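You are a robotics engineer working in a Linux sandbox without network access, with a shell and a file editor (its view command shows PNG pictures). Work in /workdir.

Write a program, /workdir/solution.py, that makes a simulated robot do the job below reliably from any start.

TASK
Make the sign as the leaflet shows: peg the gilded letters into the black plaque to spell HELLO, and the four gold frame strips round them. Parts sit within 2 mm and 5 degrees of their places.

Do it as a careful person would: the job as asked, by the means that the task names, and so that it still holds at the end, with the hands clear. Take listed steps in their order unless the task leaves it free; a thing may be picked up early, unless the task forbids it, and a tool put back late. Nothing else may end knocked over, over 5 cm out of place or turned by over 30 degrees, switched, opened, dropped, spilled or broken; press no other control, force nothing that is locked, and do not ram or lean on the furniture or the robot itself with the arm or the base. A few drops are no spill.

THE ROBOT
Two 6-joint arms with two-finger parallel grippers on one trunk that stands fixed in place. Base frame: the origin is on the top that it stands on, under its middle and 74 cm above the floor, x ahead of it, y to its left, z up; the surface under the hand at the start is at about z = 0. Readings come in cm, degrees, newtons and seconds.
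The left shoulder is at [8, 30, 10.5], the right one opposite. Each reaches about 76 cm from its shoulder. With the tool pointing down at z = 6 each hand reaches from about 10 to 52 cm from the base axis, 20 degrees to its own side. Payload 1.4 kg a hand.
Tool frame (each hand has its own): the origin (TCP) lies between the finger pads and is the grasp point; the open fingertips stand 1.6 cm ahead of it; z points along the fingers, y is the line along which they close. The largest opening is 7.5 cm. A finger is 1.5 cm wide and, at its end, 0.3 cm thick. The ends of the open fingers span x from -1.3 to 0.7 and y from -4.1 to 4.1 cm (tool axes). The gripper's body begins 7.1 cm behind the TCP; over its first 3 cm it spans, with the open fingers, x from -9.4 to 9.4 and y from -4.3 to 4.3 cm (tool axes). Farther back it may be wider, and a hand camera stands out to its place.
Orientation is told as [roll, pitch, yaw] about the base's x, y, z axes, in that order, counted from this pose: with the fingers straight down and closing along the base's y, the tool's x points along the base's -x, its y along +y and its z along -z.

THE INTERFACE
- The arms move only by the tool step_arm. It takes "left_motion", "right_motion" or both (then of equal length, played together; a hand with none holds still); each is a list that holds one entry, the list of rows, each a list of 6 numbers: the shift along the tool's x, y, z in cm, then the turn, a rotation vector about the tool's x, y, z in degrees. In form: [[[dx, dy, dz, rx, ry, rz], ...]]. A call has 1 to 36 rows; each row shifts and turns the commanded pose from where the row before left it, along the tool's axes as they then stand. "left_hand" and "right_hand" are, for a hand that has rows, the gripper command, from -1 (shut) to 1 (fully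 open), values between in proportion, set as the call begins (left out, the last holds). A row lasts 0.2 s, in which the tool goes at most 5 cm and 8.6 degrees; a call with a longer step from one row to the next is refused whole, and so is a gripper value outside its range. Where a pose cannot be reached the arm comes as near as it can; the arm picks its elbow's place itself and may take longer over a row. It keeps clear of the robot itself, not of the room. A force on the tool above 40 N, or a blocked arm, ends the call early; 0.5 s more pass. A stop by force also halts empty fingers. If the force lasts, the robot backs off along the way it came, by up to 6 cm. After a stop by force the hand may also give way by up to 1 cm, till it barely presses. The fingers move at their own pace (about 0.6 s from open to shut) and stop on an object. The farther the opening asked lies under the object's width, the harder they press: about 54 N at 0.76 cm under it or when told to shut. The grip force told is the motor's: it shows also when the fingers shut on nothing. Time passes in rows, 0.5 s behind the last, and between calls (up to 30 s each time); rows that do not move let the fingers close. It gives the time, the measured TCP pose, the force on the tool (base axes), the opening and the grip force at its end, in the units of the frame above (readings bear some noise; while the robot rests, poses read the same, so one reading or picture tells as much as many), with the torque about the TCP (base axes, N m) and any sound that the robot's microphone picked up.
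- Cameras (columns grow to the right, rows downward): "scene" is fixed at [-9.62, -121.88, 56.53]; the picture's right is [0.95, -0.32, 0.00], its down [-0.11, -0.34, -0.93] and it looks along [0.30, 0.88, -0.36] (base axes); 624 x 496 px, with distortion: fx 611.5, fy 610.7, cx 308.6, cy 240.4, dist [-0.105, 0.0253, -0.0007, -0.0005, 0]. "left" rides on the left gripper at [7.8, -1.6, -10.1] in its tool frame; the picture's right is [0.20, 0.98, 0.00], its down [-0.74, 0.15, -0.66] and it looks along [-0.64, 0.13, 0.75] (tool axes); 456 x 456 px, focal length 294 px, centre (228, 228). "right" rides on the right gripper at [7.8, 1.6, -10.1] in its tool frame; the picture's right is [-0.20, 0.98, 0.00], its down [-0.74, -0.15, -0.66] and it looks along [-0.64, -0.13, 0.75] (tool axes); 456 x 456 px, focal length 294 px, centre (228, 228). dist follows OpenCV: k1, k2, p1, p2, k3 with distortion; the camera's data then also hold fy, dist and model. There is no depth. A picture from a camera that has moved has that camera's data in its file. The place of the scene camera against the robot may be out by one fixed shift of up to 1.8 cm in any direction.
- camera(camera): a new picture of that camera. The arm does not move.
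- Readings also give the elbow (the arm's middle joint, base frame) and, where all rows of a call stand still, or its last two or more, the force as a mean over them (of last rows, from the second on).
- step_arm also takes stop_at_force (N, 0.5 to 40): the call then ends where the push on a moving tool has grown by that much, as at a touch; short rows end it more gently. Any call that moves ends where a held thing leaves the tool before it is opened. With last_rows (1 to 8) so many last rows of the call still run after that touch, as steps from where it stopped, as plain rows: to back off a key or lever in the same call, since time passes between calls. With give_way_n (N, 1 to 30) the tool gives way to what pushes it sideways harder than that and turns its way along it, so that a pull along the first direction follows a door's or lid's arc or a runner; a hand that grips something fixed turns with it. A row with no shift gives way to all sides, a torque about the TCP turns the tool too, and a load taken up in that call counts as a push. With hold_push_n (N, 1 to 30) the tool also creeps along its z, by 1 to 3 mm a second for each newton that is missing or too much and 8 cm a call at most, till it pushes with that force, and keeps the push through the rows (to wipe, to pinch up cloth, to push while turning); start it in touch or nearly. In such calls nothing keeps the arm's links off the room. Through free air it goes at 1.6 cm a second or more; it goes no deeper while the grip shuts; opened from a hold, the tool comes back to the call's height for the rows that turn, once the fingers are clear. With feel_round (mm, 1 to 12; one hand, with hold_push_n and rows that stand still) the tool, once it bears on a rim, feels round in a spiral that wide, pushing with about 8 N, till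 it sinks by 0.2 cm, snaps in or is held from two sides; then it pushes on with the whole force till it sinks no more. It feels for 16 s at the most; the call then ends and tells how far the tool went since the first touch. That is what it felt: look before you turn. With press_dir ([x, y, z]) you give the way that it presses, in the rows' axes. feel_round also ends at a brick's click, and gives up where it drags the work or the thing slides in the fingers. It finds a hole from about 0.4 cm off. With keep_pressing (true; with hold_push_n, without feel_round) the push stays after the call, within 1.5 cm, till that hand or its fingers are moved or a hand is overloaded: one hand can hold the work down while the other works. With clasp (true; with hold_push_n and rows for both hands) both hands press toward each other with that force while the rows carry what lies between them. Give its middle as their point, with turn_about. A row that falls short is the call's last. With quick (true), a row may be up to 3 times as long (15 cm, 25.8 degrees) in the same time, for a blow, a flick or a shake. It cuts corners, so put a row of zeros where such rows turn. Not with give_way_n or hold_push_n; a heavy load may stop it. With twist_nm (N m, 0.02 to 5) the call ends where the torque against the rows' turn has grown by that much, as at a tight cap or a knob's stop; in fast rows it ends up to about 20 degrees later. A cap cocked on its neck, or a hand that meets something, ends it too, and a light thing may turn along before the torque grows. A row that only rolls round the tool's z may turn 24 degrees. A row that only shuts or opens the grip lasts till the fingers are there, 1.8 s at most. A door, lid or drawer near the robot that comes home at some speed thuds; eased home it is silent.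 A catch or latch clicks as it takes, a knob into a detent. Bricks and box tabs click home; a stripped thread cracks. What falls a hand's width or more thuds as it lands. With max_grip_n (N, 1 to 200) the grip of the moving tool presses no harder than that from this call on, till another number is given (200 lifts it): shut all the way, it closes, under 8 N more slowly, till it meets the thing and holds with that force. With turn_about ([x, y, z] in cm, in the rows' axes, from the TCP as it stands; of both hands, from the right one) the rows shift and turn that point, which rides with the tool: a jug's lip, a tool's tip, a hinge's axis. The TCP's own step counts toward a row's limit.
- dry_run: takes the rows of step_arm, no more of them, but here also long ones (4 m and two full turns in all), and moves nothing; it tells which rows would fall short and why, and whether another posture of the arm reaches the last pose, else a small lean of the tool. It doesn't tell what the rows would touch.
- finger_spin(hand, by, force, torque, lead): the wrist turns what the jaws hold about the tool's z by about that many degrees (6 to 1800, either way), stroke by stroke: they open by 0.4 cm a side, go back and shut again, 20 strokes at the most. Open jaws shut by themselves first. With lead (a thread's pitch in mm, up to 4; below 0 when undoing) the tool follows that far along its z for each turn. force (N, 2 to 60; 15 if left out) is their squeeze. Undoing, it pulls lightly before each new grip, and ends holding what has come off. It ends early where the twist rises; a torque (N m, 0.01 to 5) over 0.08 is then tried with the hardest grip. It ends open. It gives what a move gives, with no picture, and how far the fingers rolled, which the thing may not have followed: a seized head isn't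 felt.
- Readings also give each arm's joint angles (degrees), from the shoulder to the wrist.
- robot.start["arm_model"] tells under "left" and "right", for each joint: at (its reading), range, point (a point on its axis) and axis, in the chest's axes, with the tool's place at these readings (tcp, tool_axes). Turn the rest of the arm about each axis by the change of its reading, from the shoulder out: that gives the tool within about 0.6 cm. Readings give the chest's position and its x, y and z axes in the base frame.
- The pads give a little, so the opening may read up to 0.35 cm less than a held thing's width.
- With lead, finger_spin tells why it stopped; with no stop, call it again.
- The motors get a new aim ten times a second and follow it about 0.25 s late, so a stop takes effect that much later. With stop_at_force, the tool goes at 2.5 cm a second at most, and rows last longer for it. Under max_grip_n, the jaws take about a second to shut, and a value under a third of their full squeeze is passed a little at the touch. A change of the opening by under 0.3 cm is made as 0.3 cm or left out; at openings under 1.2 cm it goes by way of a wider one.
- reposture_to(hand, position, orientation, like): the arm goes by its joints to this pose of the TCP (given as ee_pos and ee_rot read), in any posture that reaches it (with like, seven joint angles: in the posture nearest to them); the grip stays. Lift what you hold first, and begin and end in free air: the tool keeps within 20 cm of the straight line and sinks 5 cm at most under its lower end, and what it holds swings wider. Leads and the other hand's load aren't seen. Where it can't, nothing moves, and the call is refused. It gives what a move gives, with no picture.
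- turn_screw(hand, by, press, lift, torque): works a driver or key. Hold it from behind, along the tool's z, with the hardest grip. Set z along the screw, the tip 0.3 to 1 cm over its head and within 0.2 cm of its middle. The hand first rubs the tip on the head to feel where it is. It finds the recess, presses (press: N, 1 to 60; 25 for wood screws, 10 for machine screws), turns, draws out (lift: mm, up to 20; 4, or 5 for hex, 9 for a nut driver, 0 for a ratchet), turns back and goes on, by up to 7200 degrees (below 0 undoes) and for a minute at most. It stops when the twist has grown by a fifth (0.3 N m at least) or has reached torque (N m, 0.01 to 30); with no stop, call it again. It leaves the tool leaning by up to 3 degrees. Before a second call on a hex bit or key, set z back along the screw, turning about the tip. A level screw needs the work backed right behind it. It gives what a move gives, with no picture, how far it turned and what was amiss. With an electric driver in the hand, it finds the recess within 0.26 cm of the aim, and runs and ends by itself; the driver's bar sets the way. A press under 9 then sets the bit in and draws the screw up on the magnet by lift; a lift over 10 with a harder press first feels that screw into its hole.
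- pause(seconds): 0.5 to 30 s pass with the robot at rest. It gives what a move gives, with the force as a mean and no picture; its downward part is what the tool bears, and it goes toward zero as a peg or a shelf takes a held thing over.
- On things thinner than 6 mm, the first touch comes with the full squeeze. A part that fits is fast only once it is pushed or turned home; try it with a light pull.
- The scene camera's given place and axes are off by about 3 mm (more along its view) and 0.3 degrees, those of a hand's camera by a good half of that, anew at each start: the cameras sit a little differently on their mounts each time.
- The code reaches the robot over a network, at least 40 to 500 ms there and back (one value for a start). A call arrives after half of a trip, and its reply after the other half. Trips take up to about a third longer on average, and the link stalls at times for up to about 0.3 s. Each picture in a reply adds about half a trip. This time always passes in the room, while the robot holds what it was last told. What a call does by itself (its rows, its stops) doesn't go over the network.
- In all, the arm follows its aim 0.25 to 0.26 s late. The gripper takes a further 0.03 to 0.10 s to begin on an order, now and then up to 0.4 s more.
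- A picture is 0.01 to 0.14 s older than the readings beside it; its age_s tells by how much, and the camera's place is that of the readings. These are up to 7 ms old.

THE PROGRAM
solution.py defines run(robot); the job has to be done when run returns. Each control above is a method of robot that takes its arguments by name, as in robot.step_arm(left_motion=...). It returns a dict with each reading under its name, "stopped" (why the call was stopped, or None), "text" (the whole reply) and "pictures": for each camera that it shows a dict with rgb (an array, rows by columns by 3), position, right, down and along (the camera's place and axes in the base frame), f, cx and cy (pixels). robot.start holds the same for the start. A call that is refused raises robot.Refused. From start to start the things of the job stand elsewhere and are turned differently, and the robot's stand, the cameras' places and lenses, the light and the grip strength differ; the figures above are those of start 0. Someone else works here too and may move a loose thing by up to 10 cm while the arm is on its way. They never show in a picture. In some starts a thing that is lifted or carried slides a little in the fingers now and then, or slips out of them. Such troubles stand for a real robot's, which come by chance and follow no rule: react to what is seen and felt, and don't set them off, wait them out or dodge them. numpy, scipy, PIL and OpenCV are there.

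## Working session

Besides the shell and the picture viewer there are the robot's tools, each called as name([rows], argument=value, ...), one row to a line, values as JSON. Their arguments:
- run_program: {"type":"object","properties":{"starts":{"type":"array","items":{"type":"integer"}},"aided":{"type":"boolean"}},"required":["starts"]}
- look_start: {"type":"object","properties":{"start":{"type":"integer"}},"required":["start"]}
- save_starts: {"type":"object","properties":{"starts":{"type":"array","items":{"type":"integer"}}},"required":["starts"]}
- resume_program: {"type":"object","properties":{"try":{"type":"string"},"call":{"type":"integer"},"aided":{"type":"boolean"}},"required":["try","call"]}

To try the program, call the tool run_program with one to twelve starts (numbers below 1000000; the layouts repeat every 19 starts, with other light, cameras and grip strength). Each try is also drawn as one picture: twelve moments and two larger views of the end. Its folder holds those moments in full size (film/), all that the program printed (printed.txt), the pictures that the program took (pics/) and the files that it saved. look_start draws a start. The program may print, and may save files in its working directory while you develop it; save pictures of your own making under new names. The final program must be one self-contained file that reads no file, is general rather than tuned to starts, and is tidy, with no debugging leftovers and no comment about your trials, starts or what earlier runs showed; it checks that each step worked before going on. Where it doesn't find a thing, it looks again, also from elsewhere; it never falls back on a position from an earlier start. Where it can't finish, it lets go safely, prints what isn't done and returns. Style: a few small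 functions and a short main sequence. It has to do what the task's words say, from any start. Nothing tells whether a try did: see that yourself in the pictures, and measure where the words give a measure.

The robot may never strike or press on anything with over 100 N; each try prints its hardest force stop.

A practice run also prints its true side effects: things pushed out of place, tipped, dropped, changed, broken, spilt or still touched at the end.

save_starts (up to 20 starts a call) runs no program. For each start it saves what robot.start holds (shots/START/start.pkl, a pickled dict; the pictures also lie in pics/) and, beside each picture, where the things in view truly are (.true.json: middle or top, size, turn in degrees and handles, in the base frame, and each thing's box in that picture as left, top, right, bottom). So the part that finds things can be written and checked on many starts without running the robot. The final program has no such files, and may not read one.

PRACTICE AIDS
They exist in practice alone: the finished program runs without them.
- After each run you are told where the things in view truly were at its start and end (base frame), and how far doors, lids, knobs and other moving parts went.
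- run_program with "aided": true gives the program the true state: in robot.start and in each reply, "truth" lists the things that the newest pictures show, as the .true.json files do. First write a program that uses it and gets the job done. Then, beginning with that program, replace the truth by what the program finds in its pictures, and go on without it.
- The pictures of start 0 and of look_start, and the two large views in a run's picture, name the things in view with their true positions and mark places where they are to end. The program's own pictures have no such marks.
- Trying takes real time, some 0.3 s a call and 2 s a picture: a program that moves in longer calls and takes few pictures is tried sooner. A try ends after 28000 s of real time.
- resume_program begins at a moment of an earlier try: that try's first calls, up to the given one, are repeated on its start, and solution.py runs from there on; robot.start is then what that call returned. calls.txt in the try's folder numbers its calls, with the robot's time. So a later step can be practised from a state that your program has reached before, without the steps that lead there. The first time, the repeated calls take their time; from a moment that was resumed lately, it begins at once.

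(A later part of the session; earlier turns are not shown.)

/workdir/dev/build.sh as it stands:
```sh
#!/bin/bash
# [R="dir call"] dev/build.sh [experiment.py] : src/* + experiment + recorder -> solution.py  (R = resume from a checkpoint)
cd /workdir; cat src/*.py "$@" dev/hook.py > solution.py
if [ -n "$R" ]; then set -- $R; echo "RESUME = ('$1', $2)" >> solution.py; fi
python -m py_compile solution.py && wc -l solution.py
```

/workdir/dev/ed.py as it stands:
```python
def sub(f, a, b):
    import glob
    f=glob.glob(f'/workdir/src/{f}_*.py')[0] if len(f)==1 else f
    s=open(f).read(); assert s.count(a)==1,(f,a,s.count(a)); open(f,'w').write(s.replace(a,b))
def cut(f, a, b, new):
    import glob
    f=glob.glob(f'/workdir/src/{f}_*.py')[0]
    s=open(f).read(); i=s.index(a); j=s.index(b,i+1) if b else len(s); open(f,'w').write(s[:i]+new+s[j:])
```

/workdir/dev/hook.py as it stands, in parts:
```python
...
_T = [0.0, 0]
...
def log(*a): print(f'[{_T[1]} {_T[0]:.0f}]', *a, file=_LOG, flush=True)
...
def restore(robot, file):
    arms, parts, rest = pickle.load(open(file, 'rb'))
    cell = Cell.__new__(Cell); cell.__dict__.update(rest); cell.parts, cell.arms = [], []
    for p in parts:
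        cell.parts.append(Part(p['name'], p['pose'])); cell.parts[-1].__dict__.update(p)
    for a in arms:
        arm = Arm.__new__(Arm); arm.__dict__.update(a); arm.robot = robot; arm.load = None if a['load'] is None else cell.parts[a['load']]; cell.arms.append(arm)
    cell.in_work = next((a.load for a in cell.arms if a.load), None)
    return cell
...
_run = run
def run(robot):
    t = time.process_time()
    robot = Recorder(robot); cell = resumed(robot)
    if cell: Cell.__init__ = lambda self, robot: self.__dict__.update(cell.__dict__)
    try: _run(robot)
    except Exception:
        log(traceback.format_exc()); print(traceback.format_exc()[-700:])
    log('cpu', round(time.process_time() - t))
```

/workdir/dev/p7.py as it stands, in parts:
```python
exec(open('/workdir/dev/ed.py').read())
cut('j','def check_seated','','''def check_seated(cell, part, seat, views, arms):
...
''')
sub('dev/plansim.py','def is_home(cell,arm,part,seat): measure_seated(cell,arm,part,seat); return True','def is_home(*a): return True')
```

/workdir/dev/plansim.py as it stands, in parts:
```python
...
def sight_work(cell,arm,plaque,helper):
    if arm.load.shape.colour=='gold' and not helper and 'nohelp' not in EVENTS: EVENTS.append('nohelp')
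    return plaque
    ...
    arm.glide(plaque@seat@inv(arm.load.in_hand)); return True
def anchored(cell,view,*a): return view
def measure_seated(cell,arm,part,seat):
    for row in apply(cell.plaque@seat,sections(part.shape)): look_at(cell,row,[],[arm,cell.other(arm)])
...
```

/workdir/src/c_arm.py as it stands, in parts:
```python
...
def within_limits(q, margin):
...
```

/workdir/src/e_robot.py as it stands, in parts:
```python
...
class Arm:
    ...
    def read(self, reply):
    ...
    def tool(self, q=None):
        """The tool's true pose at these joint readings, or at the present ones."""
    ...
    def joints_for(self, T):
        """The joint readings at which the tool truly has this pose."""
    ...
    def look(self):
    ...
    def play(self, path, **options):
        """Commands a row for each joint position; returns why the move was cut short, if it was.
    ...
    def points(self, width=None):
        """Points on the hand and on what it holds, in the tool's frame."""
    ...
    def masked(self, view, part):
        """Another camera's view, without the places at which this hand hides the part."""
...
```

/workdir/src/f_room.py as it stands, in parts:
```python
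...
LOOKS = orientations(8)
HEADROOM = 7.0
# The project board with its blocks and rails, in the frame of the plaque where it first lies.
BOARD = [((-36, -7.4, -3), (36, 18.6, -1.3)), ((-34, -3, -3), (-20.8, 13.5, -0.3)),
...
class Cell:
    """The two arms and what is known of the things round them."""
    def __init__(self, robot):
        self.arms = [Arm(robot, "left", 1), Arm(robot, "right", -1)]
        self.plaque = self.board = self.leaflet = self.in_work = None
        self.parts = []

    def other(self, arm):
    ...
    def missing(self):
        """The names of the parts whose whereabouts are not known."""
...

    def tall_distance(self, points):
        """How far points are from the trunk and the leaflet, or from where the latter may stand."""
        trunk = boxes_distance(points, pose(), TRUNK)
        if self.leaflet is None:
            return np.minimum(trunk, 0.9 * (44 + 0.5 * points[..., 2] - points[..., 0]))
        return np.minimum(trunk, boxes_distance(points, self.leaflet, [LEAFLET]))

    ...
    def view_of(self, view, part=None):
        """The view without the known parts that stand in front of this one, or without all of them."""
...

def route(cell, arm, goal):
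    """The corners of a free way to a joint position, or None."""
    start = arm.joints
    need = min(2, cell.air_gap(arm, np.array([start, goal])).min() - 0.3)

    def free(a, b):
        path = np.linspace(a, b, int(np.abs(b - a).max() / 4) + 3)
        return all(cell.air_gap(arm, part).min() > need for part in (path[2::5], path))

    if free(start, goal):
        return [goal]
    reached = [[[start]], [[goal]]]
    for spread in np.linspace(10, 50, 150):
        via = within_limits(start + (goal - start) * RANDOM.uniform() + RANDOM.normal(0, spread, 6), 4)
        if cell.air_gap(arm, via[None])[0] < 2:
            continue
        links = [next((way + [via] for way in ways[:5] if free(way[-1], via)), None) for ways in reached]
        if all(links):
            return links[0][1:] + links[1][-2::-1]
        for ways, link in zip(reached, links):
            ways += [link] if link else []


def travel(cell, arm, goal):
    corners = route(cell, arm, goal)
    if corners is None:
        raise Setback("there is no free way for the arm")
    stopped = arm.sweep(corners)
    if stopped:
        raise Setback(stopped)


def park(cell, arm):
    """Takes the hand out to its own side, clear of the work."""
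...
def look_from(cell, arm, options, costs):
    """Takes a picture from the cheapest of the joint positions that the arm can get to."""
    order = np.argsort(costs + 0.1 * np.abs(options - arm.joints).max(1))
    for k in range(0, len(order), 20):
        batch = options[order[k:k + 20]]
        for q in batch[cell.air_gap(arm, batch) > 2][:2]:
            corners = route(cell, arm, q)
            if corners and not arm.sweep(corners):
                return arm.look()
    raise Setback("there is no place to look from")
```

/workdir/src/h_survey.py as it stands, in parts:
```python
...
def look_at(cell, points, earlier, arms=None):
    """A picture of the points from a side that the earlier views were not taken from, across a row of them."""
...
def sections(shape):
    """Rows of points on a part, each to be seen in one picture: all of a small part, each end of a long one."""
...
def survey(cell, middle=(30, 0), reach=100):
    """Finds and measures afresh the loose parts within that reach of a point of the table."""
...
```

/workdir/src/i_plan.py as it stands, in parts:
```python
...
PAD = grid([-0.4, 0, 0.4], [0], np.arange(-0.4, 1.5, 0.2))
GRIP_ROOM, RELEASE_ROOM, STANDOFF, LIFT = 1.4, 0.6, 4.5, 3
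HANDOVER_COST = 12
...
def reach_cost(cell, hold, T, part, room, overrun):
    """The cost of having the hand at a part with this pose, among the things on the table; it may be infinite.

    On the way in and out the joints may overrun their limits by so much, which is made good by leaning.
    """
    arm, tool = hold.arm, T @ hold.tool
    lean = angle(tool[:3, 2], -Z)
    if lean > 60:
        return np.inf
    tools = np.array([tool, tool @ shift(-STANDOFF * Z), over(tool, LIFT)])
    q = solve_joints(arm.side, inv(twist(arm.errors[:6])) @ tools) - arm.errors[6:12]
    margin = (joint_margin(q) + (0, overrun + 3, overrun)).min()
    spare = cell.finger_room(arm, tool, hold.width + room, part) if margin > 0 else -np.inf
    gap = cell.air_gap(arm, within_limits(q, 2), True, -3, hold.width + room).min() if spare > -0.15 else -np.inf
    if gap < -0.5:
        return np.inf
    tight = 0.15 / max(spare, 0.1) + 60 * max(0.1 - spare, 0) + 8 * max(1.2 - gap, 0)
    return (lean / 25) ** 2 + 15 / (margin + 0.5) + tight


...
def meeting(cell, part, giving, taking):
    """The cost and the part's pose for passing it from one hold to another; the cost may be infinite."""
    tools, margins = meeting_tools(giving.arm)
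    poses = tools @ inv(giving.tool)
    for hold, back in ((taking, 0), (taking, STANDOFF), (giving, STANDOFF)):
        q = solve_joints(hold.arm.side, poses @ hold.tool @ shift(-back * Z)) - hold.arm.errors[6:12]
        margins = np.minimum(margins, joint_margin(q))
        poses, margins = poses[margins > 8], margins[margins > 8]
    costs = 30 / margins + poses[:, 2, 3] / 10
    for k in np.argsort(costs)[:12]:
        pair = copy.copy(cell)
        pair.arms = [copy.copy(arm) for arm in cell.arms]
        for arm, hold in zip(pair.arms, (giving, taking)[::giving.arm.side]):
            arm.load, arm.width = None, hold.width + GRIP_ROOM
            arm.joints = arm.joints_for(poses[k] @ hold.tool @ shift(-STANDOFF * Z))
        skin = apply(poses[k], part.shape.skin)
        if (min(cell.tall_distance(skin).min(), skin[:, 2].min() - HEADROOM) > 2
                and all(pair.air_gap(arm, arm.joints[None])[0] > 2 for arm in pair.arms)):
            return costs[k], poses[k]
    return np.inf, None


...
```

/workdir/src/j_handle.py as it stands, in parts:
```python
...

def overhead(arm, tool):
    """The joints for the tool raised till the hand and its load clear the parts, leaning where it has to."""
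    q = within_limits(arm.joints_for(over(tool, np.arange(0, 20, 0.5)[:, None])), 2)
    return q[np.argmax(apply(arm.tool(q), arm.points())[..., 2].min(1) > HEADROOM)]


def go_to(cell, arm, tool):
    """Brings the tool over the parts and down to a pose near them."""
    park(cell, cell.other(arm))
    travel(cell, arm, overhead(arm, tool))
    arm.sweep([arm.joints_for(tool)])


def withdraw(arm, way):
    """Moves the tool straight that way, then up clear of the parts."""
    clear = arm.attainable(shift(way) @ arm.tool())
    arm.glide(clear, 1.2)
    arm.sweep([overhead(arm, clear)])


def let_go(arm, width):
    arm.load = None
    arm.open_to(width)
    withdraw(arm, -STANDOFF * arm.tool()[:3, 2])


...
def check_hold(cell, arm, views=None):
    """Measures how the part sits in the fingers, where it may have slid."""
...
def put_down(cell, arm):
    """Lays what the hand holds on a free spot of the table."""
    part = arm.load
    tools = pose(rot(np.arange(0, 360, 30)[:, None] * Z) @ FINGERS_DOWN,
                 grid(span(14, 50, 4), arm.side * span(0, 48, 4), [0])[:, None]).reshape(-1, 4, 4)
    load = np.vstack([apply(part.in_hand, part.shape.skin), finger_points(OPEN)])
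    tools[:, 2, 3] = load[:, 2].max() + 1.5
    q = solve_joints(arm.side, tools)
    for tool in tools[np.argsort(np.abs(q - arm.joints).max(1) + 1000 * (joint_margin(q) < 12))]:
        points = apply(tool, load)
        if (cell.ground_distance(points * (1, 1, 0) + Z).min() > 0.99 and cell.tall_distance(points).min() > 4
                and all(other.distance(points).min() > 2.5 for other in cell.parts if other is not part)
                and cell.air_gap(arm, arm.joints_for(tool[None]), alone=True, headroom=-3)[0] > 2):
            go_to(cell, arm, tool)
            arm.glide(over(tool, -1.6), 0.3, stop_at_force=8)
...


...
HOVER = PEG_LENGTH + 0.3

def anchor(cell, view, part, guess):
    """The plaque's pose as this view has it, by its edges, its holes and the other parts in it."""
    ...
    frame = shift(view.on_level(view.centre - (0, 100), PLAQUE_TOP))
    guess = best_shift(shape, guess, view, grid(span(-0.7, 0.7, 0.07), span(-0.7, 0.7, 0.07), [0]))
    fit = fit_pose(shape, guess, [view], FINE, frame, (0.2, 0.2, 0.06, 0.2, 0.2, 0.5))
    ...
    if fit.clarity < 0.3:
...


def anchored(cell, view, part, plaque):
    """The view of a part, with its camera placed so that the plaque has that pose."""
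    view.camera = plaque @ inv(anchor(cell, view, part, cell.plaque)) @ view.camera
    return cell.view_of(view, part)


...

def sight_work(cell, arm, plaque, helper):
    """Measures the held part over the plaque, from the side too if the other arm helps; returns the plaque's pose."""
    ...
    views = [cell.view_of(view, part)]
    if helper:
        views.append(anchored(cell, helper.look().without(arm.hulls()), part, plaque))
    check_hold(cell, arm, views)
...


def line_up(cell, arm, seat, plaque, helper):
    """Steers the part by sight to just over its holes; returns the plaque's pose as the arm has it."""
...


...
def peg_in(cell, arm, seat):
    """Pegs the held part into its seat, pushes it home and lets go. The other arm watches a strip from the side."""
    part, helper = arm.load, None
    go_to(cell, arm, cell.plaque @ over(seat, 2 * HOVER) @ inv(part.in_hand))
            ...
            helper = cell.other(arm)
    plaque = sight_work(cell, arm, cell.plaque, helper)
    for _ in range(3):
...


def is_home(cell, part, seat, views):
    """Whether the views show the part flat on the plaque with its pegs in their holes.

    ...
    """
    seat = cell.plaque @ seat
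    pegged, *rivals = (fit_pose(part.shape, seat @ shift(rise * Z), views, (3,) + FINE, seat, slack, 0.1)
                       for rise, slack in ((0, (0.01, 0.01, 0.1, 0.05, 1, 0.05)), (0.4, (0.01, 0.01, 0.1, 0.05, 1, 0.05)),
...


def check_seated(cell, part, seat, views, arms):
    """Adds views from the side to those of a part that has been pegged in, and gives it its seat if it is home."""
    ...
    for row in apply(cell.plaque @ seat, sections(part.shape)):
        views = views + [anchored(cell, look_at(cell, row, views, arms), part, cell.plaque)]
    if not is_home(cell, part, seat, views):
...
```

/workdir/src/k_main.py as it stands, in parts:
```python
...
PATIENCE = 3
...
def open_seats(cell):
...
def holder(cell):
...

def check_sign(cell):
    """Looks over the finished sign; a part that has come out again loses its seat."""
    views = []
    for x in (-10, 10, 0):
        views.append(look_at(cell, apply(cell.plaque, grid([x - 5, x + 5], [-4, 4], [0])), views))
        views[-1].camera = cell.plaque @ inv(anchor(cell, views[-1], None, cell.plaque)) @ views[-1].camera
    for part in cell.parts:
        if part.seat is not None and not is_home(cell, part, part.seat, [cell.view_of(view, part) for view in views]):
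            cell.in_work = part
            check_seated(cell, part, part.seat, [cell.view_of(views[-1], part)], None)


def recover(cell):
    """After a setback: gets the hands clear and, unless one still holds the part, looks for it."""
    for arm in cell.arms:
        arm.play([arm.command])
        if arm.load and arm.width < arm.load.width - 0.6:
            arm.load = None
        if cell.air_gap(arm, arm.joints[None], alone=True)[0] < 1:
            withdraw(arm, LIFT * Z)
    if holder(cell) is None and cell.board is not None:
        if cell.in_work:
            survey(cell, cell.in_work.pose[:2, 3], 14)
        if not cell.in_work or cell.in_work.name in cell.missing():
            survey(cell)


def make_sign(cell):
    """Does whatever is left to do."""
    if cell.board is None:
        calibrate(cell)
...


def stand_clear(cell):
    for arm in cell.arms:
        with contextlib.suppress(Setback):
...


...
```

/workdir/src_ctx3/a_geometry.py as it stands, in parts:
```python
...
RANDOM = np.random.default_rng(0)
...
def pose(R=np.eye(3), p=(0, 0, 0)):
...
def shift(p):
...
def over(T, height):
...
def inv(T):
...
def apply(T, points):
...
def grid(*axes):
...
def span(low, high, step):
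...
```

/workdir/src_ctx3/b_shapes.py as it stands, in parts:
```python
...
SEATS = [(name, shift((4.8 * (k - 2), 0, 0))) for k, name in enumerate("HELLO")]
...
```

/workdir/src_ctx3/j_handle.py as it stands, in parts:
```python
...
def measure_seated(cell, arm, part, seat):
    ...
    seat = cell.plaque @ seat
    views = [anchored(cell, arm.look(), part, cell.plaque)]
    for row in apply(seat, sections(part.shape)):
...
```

View /workdir/v/a.png

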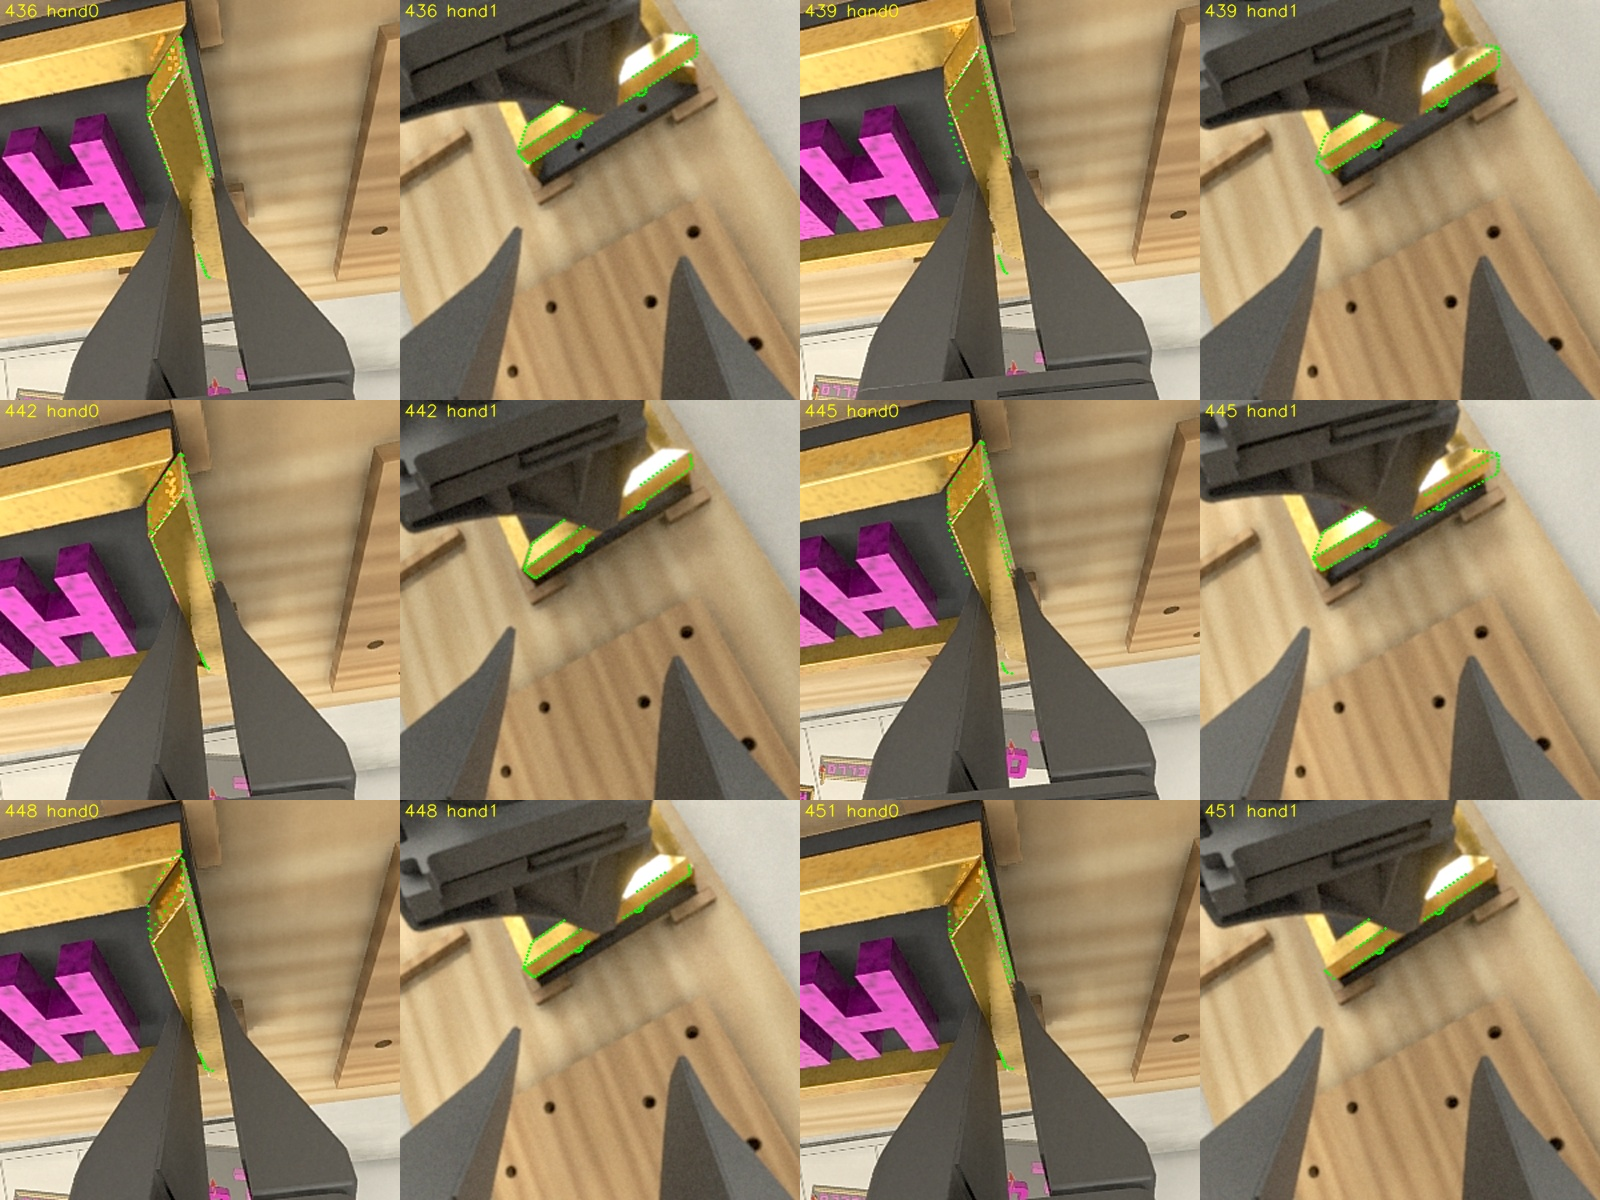

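```bash
cd /workdir && cat > dev/p8.py <<'EOF'
exec(open('/workdir/dev/ed.py').read())
cut('j','def sight_work','def line_up','''def post_helper(cell, arm, seat):
    """Has the other arm watch a strip's seat from the side; returns its camera's pose in the plaque's frame."""
    part = arm.load
    rows = apply(cell.plaque @ over(seat, 1), sections(part.shape))
    with contextlib.suppress(Setback):
        view = look_at(cell, min(rows, key=lambda row: row[0, 1] * arm.side), [], [cell.other(arm)])
        return inv(anchor(cell, view, part, cell.plaque, 0.3)) @ view.camera


def sight_work(cell, arm, plaque, helper):
    """Measures the held part over the plaque, from the side too if the other arm helps; returns the plaque's pose."""
    part, views = arm.load, [arm.look()]
    plaque = anchor(cell, views[0], part, plaque)
    if helper is not None:
        views.append(cell.other(arm).look())
        views[1].camera = plaque @ helper
        views[1] = arm.masked(views[1], part)
    check_hold(cell, arm, [cell.view_of(view, part) for view in views])
    return plaque


''')
sub('j','def anchor(cell, view, part, guess):','def anchor(cell, view, part, guess, reach=0.7):')
sub('j','grid(span(-0.7, 0.7, 0.07), span(-0.7, 0.7, 0.07), [0])','grid(*[span(-reach, reach, 0.07)] * 2, [0])')
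sub('j','        if helper:\n            plaque = sight_work','        if helper is not None:\n            plaque = sight_work')
cut('j','    part, helper = arm.load, None','    plaque = sight_work(cell, arm, cell.plaque, helper)','''    part = arm.load
    go_to(cell, arm, cell.plaque @ over(seat, 2 * HOVER) @ inv(part.in_hand))
    helper = post_helper(cell, arm, seat) if part.shape.colour == "gold" else None
''')
sub('j','''def anchored(cell, view, part, plaque):
    """The view of a part, with its camera placed so that the plaque has that pose."""
    view.camera = plaque @ inv(anchor(cell, view, part, cell.plaque)) @ view.camera
    return cell.view_of(view, part)
''','''def anchored(cell, view, part=None):
    """The view, with its camera placed so that the plaque shows where it is known to be."""
    view.camera = cell.plaque @ inv(anchor(cell, view, part, cell.plaque)) @ view.camera
    return view
''')
sub('j','[anchored(cell, look_at(cell, row, views, arms), part, cell.plaque)]','[anchored(cell, look_at(cell, row, views, arms), part)]')
sub('j','''    seat = cell.plaque @ seat
    pegged,''','''    seat, views = cell.plaque @ seat, [cell.view_of(view, part) for view in views]
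    pegged,''')
sub('k','[anchored(cell, arm.look(), part, cell.plaque)]','[anchored(cell, arm.look(), part)]')
cut('k','def check_sign','def recover','''def check_sign(cell):
    """Looks over the finished sign, and more closely at any part that may have come out again."""
    views = []
    for x in (-10, 10, 0):
        views.append(anchored(cell, look_at(cell, apply(cell.plaque, grid([x - 5, x + 5], [-4, 4], [0])), views)))
    for part in cell.parts:
        if part.seat is not None and not is_home(cell, part, part.seat, views):
            cell.in_work = part
            check_seated(cell, part, part.seat, views[-1:], None)


''')
# rise before any travel
s=open('/workdir/src/j_handle.py').read()
i=s.index('def overhead'); j=s.index('def go_to'); k=s.index('def withdraw'); l=s.index('def let_go')
moved=s[i:j]+s[k:l]
open('/workdir/src/j_handle.py','w').write(s[:i]+s[j:k]+s[l:])
sub('f','def route(',moved+'''def rise(arm):
    """Lifts a hand that is down among the parts."""
    if apply(arm.tool(), arm.points())[:, 2].min() < HEADROOM - 1.5:
        withdraw(arm, LIFT * Z)


def route(''')
sub('f','HEADROOM = 7.0\n','HEADROOM, LIFT = 7.0, 3.0\n')
sub('i','GRIP_ROOM, RELEASE_ROOM, STANDOFF, LIFT = 1.4, 0.6, 4.5, 3','GRIP_ROOM, RELEASE_ROOM, STANDOFF = 1.4, 0.6, 4.5')
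sub('f','''def travel(cell, arm, goal):
''','''def travel(cell, arm, goal):
    rise(arm)
''')
sub('f','''    order = np.argsort(costs + 0.1''','''    rise(arm)
    order = np.argsort(costs + 0.1''')
sub('f','''    for spread in np.linspace(10, 50, 150):
        via = within_limits(start + (goal - start) * RANDOM.uniform() + RANDOM.normal(0, spread, 6), 4)
''','''    backed = arm.joints_for(arm.tool(np.array([goal, start]))[:, None] @ shift(np.c_[[-6, -12]] * Z)).reshape(-1, 6)
    strays = start + (goal - start) * RANDOM.uniform(size=(200, 1)) + RANDOM.normal(0, np.c_[10:50:0.2], (200, 6))
    for via in within_limits(np.vstack([strays[:8], backed, strays[8:]]), 4):
''')
sub('f','for way in ways[:5] if free','for way in ways[:7] if free')
# variety after setbacks
sub('f','''        self.parts = []
''','''        self.parts, self.setbacks = [], collections.Counter()
''')
sub('f','''    def tall_distance''','''    def patience_used(self):
        """The number of setbacks at the present stage of the job."""
        return self.setbacks[sum(part.seat is not None for part in self.parts)]

    def whim(self, count=None):
        """Random costs, so that a plan that has failed is not made again and again."""
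        return RANDOM.uniform(0, min(3 * self.patience_used(), 9), count)

    def tall_distance''')
sub('i','15 / (margin + 0.5) + tight','15 / (margin + 0.5) + tight + cell.whim()')
sub('i','costs = 30 / margins + poses[:, 2, 3] / 10','costs = 30 / margins + poses[:, 2, 3] / 10 + cell.whim(len(poses)) / 4')
cut('k','def recover','def make_sign','''def recover(cell):
    """After a setback: gets the hands clear and, unless one still holds the part, looks for it."""
    for arm in sorted(cell.arms, key=lambda arm: -arm.tool()[2, 3]):
        arm.play([arm.command])
        if arm.load and arm.width < arm.load.width - 0.6:
            arm.load = None
        if arm.load:
            rise(arm)
        else:
            park(cell, arm)
    if holder(cell) is None and cell.board is not None:
        if cell.in_work:
            survey(cell, cell.in_work.pose[:2, 3], 14)
        if not cell.in_work or cell.in_work.name in cell.missing():
            survey(cell)


''')
cut('k','def run(robot)','    stand_clear(cell)\n    left','''def run(robot):
    cell = Cell(robot)
    while cell.patience_used() < PATIENCE and cell.setbacks.total() < 3 * PATIENCE:
        try:
            if cell.setbacks:
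                recover(cell)
            make_sign(cell)
            break
        except Setback as setback:
            log('SETBACK', setback); print(_T[1], end=' ')  # DEV
            print("Setback:", setback)
            cell.setbacks[len(SEATS) - len(open_seats(cell))] += 1
''')
sub('dev/hook.py',"cell = Cell.__new__(Cell); cell.__dict__.update(rest);","cell = Cell.__new__(Cell); cell.__dict__.update(rest); cell.setbacks = collections.Counter();")
sub('dev/plansim.py',"if arm.load.shape.colour=='gold' and not helper and","if arm.load.shape.colour=='gold' and helper is None and")
sub('dev/plansim.py',"def anchored(cell,view,*a): return view","def anchored(cell,view,*a): return view\ndef anchor(cell,*a): return cell.plaque")
EOF
python dev/p8.py; python --version; export OMP_NUM_THREADS=1 OPENBLAS_NUM_THREADS=1; (timeout 500 python dev/plansim.py 1 0 1 2 3 4 5 6 7 8 9 > v/p0.txt 2>&1 &) ; timeout 500 python dev/plansim.py 1 10 11 12 13 14 15 16 17 18 > v/p1.txt 2>&1; sleep 35; cat v/p0.txt v/p1.txt; dev/build.sh
```

```text
Python 3.13.15
0 H:r E:l L:l L:lr O:lr l:r l:r s:rl s:r 20
1 H:lr E:l L:r L:lr O:l l:l l:l s:rlr s:r 24
2 H:lr E:l L:lr L:lr O:r l:r l:r s:rl s:r 21
3 H:l E:r L:lrl L:r O:l l:r l:r s:rl s:rl 36
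4 H:lr E:l L:l L:lr O:r l:l l:l s:rlr s:r 34
5 H:l E:l L:l L:lrl O:l l:l l:l s:rl s:r 46
6 H:l E:lr L:l L:r 
   !!O: no O is in sight and in reach [(array([44., 23.,  1.]), np.float64(20.0))]
   l:r l:r s:r s:rlr 33
10 H:l E:l L:l L:lr O:r l:l l:l s:rl s:r 17
11 H:l E:l L:r L:l O:l l:l l:r s:rl s:rl 19
12 H:rl E:lr L:l L:lr O:l l:l l:r s:rl s:rl 26
13 H:l E:l L:l L:l O:r l:l l:lr s:l s:r 16
14 H:r E:l L:l L:l O:lr l:l l:l s:r s:r 18
15 H:lr E:l L:l L:l O:lr l:l l:l s:rl s:rl 24
16 H:lr E:r L:l L:lr O:r l:lrl l:r s:r s:r 31
17 H:l E:l L:rl L:r O:lr l:l l:l s:rlr s:r 27
18 H:l E:l L:l L:r O:r l:r l:r s:r s:r 15
1835 solution.py
```

```bash
cd /workdir; ls; wc -l src/*.py solution.py
```

```text
__pycache__
dev
pics
runs
shots
solution.py
src
src_ctx2
src_ctx3
start0
v
   112 src/a_geometry.py
   185 src/b_shapes.py
   112 src/c_arm.py
   226 src/d_vision.py
   152 src/e_robot.py
   175 src/f_room.py
   118 src/g_calibration.py
   191 src/h_survey.py
   136 src/i_plan.py
   241 src/j_handle.py
   122 src/k_main.py
  1835 solution.py
  3605 total
```

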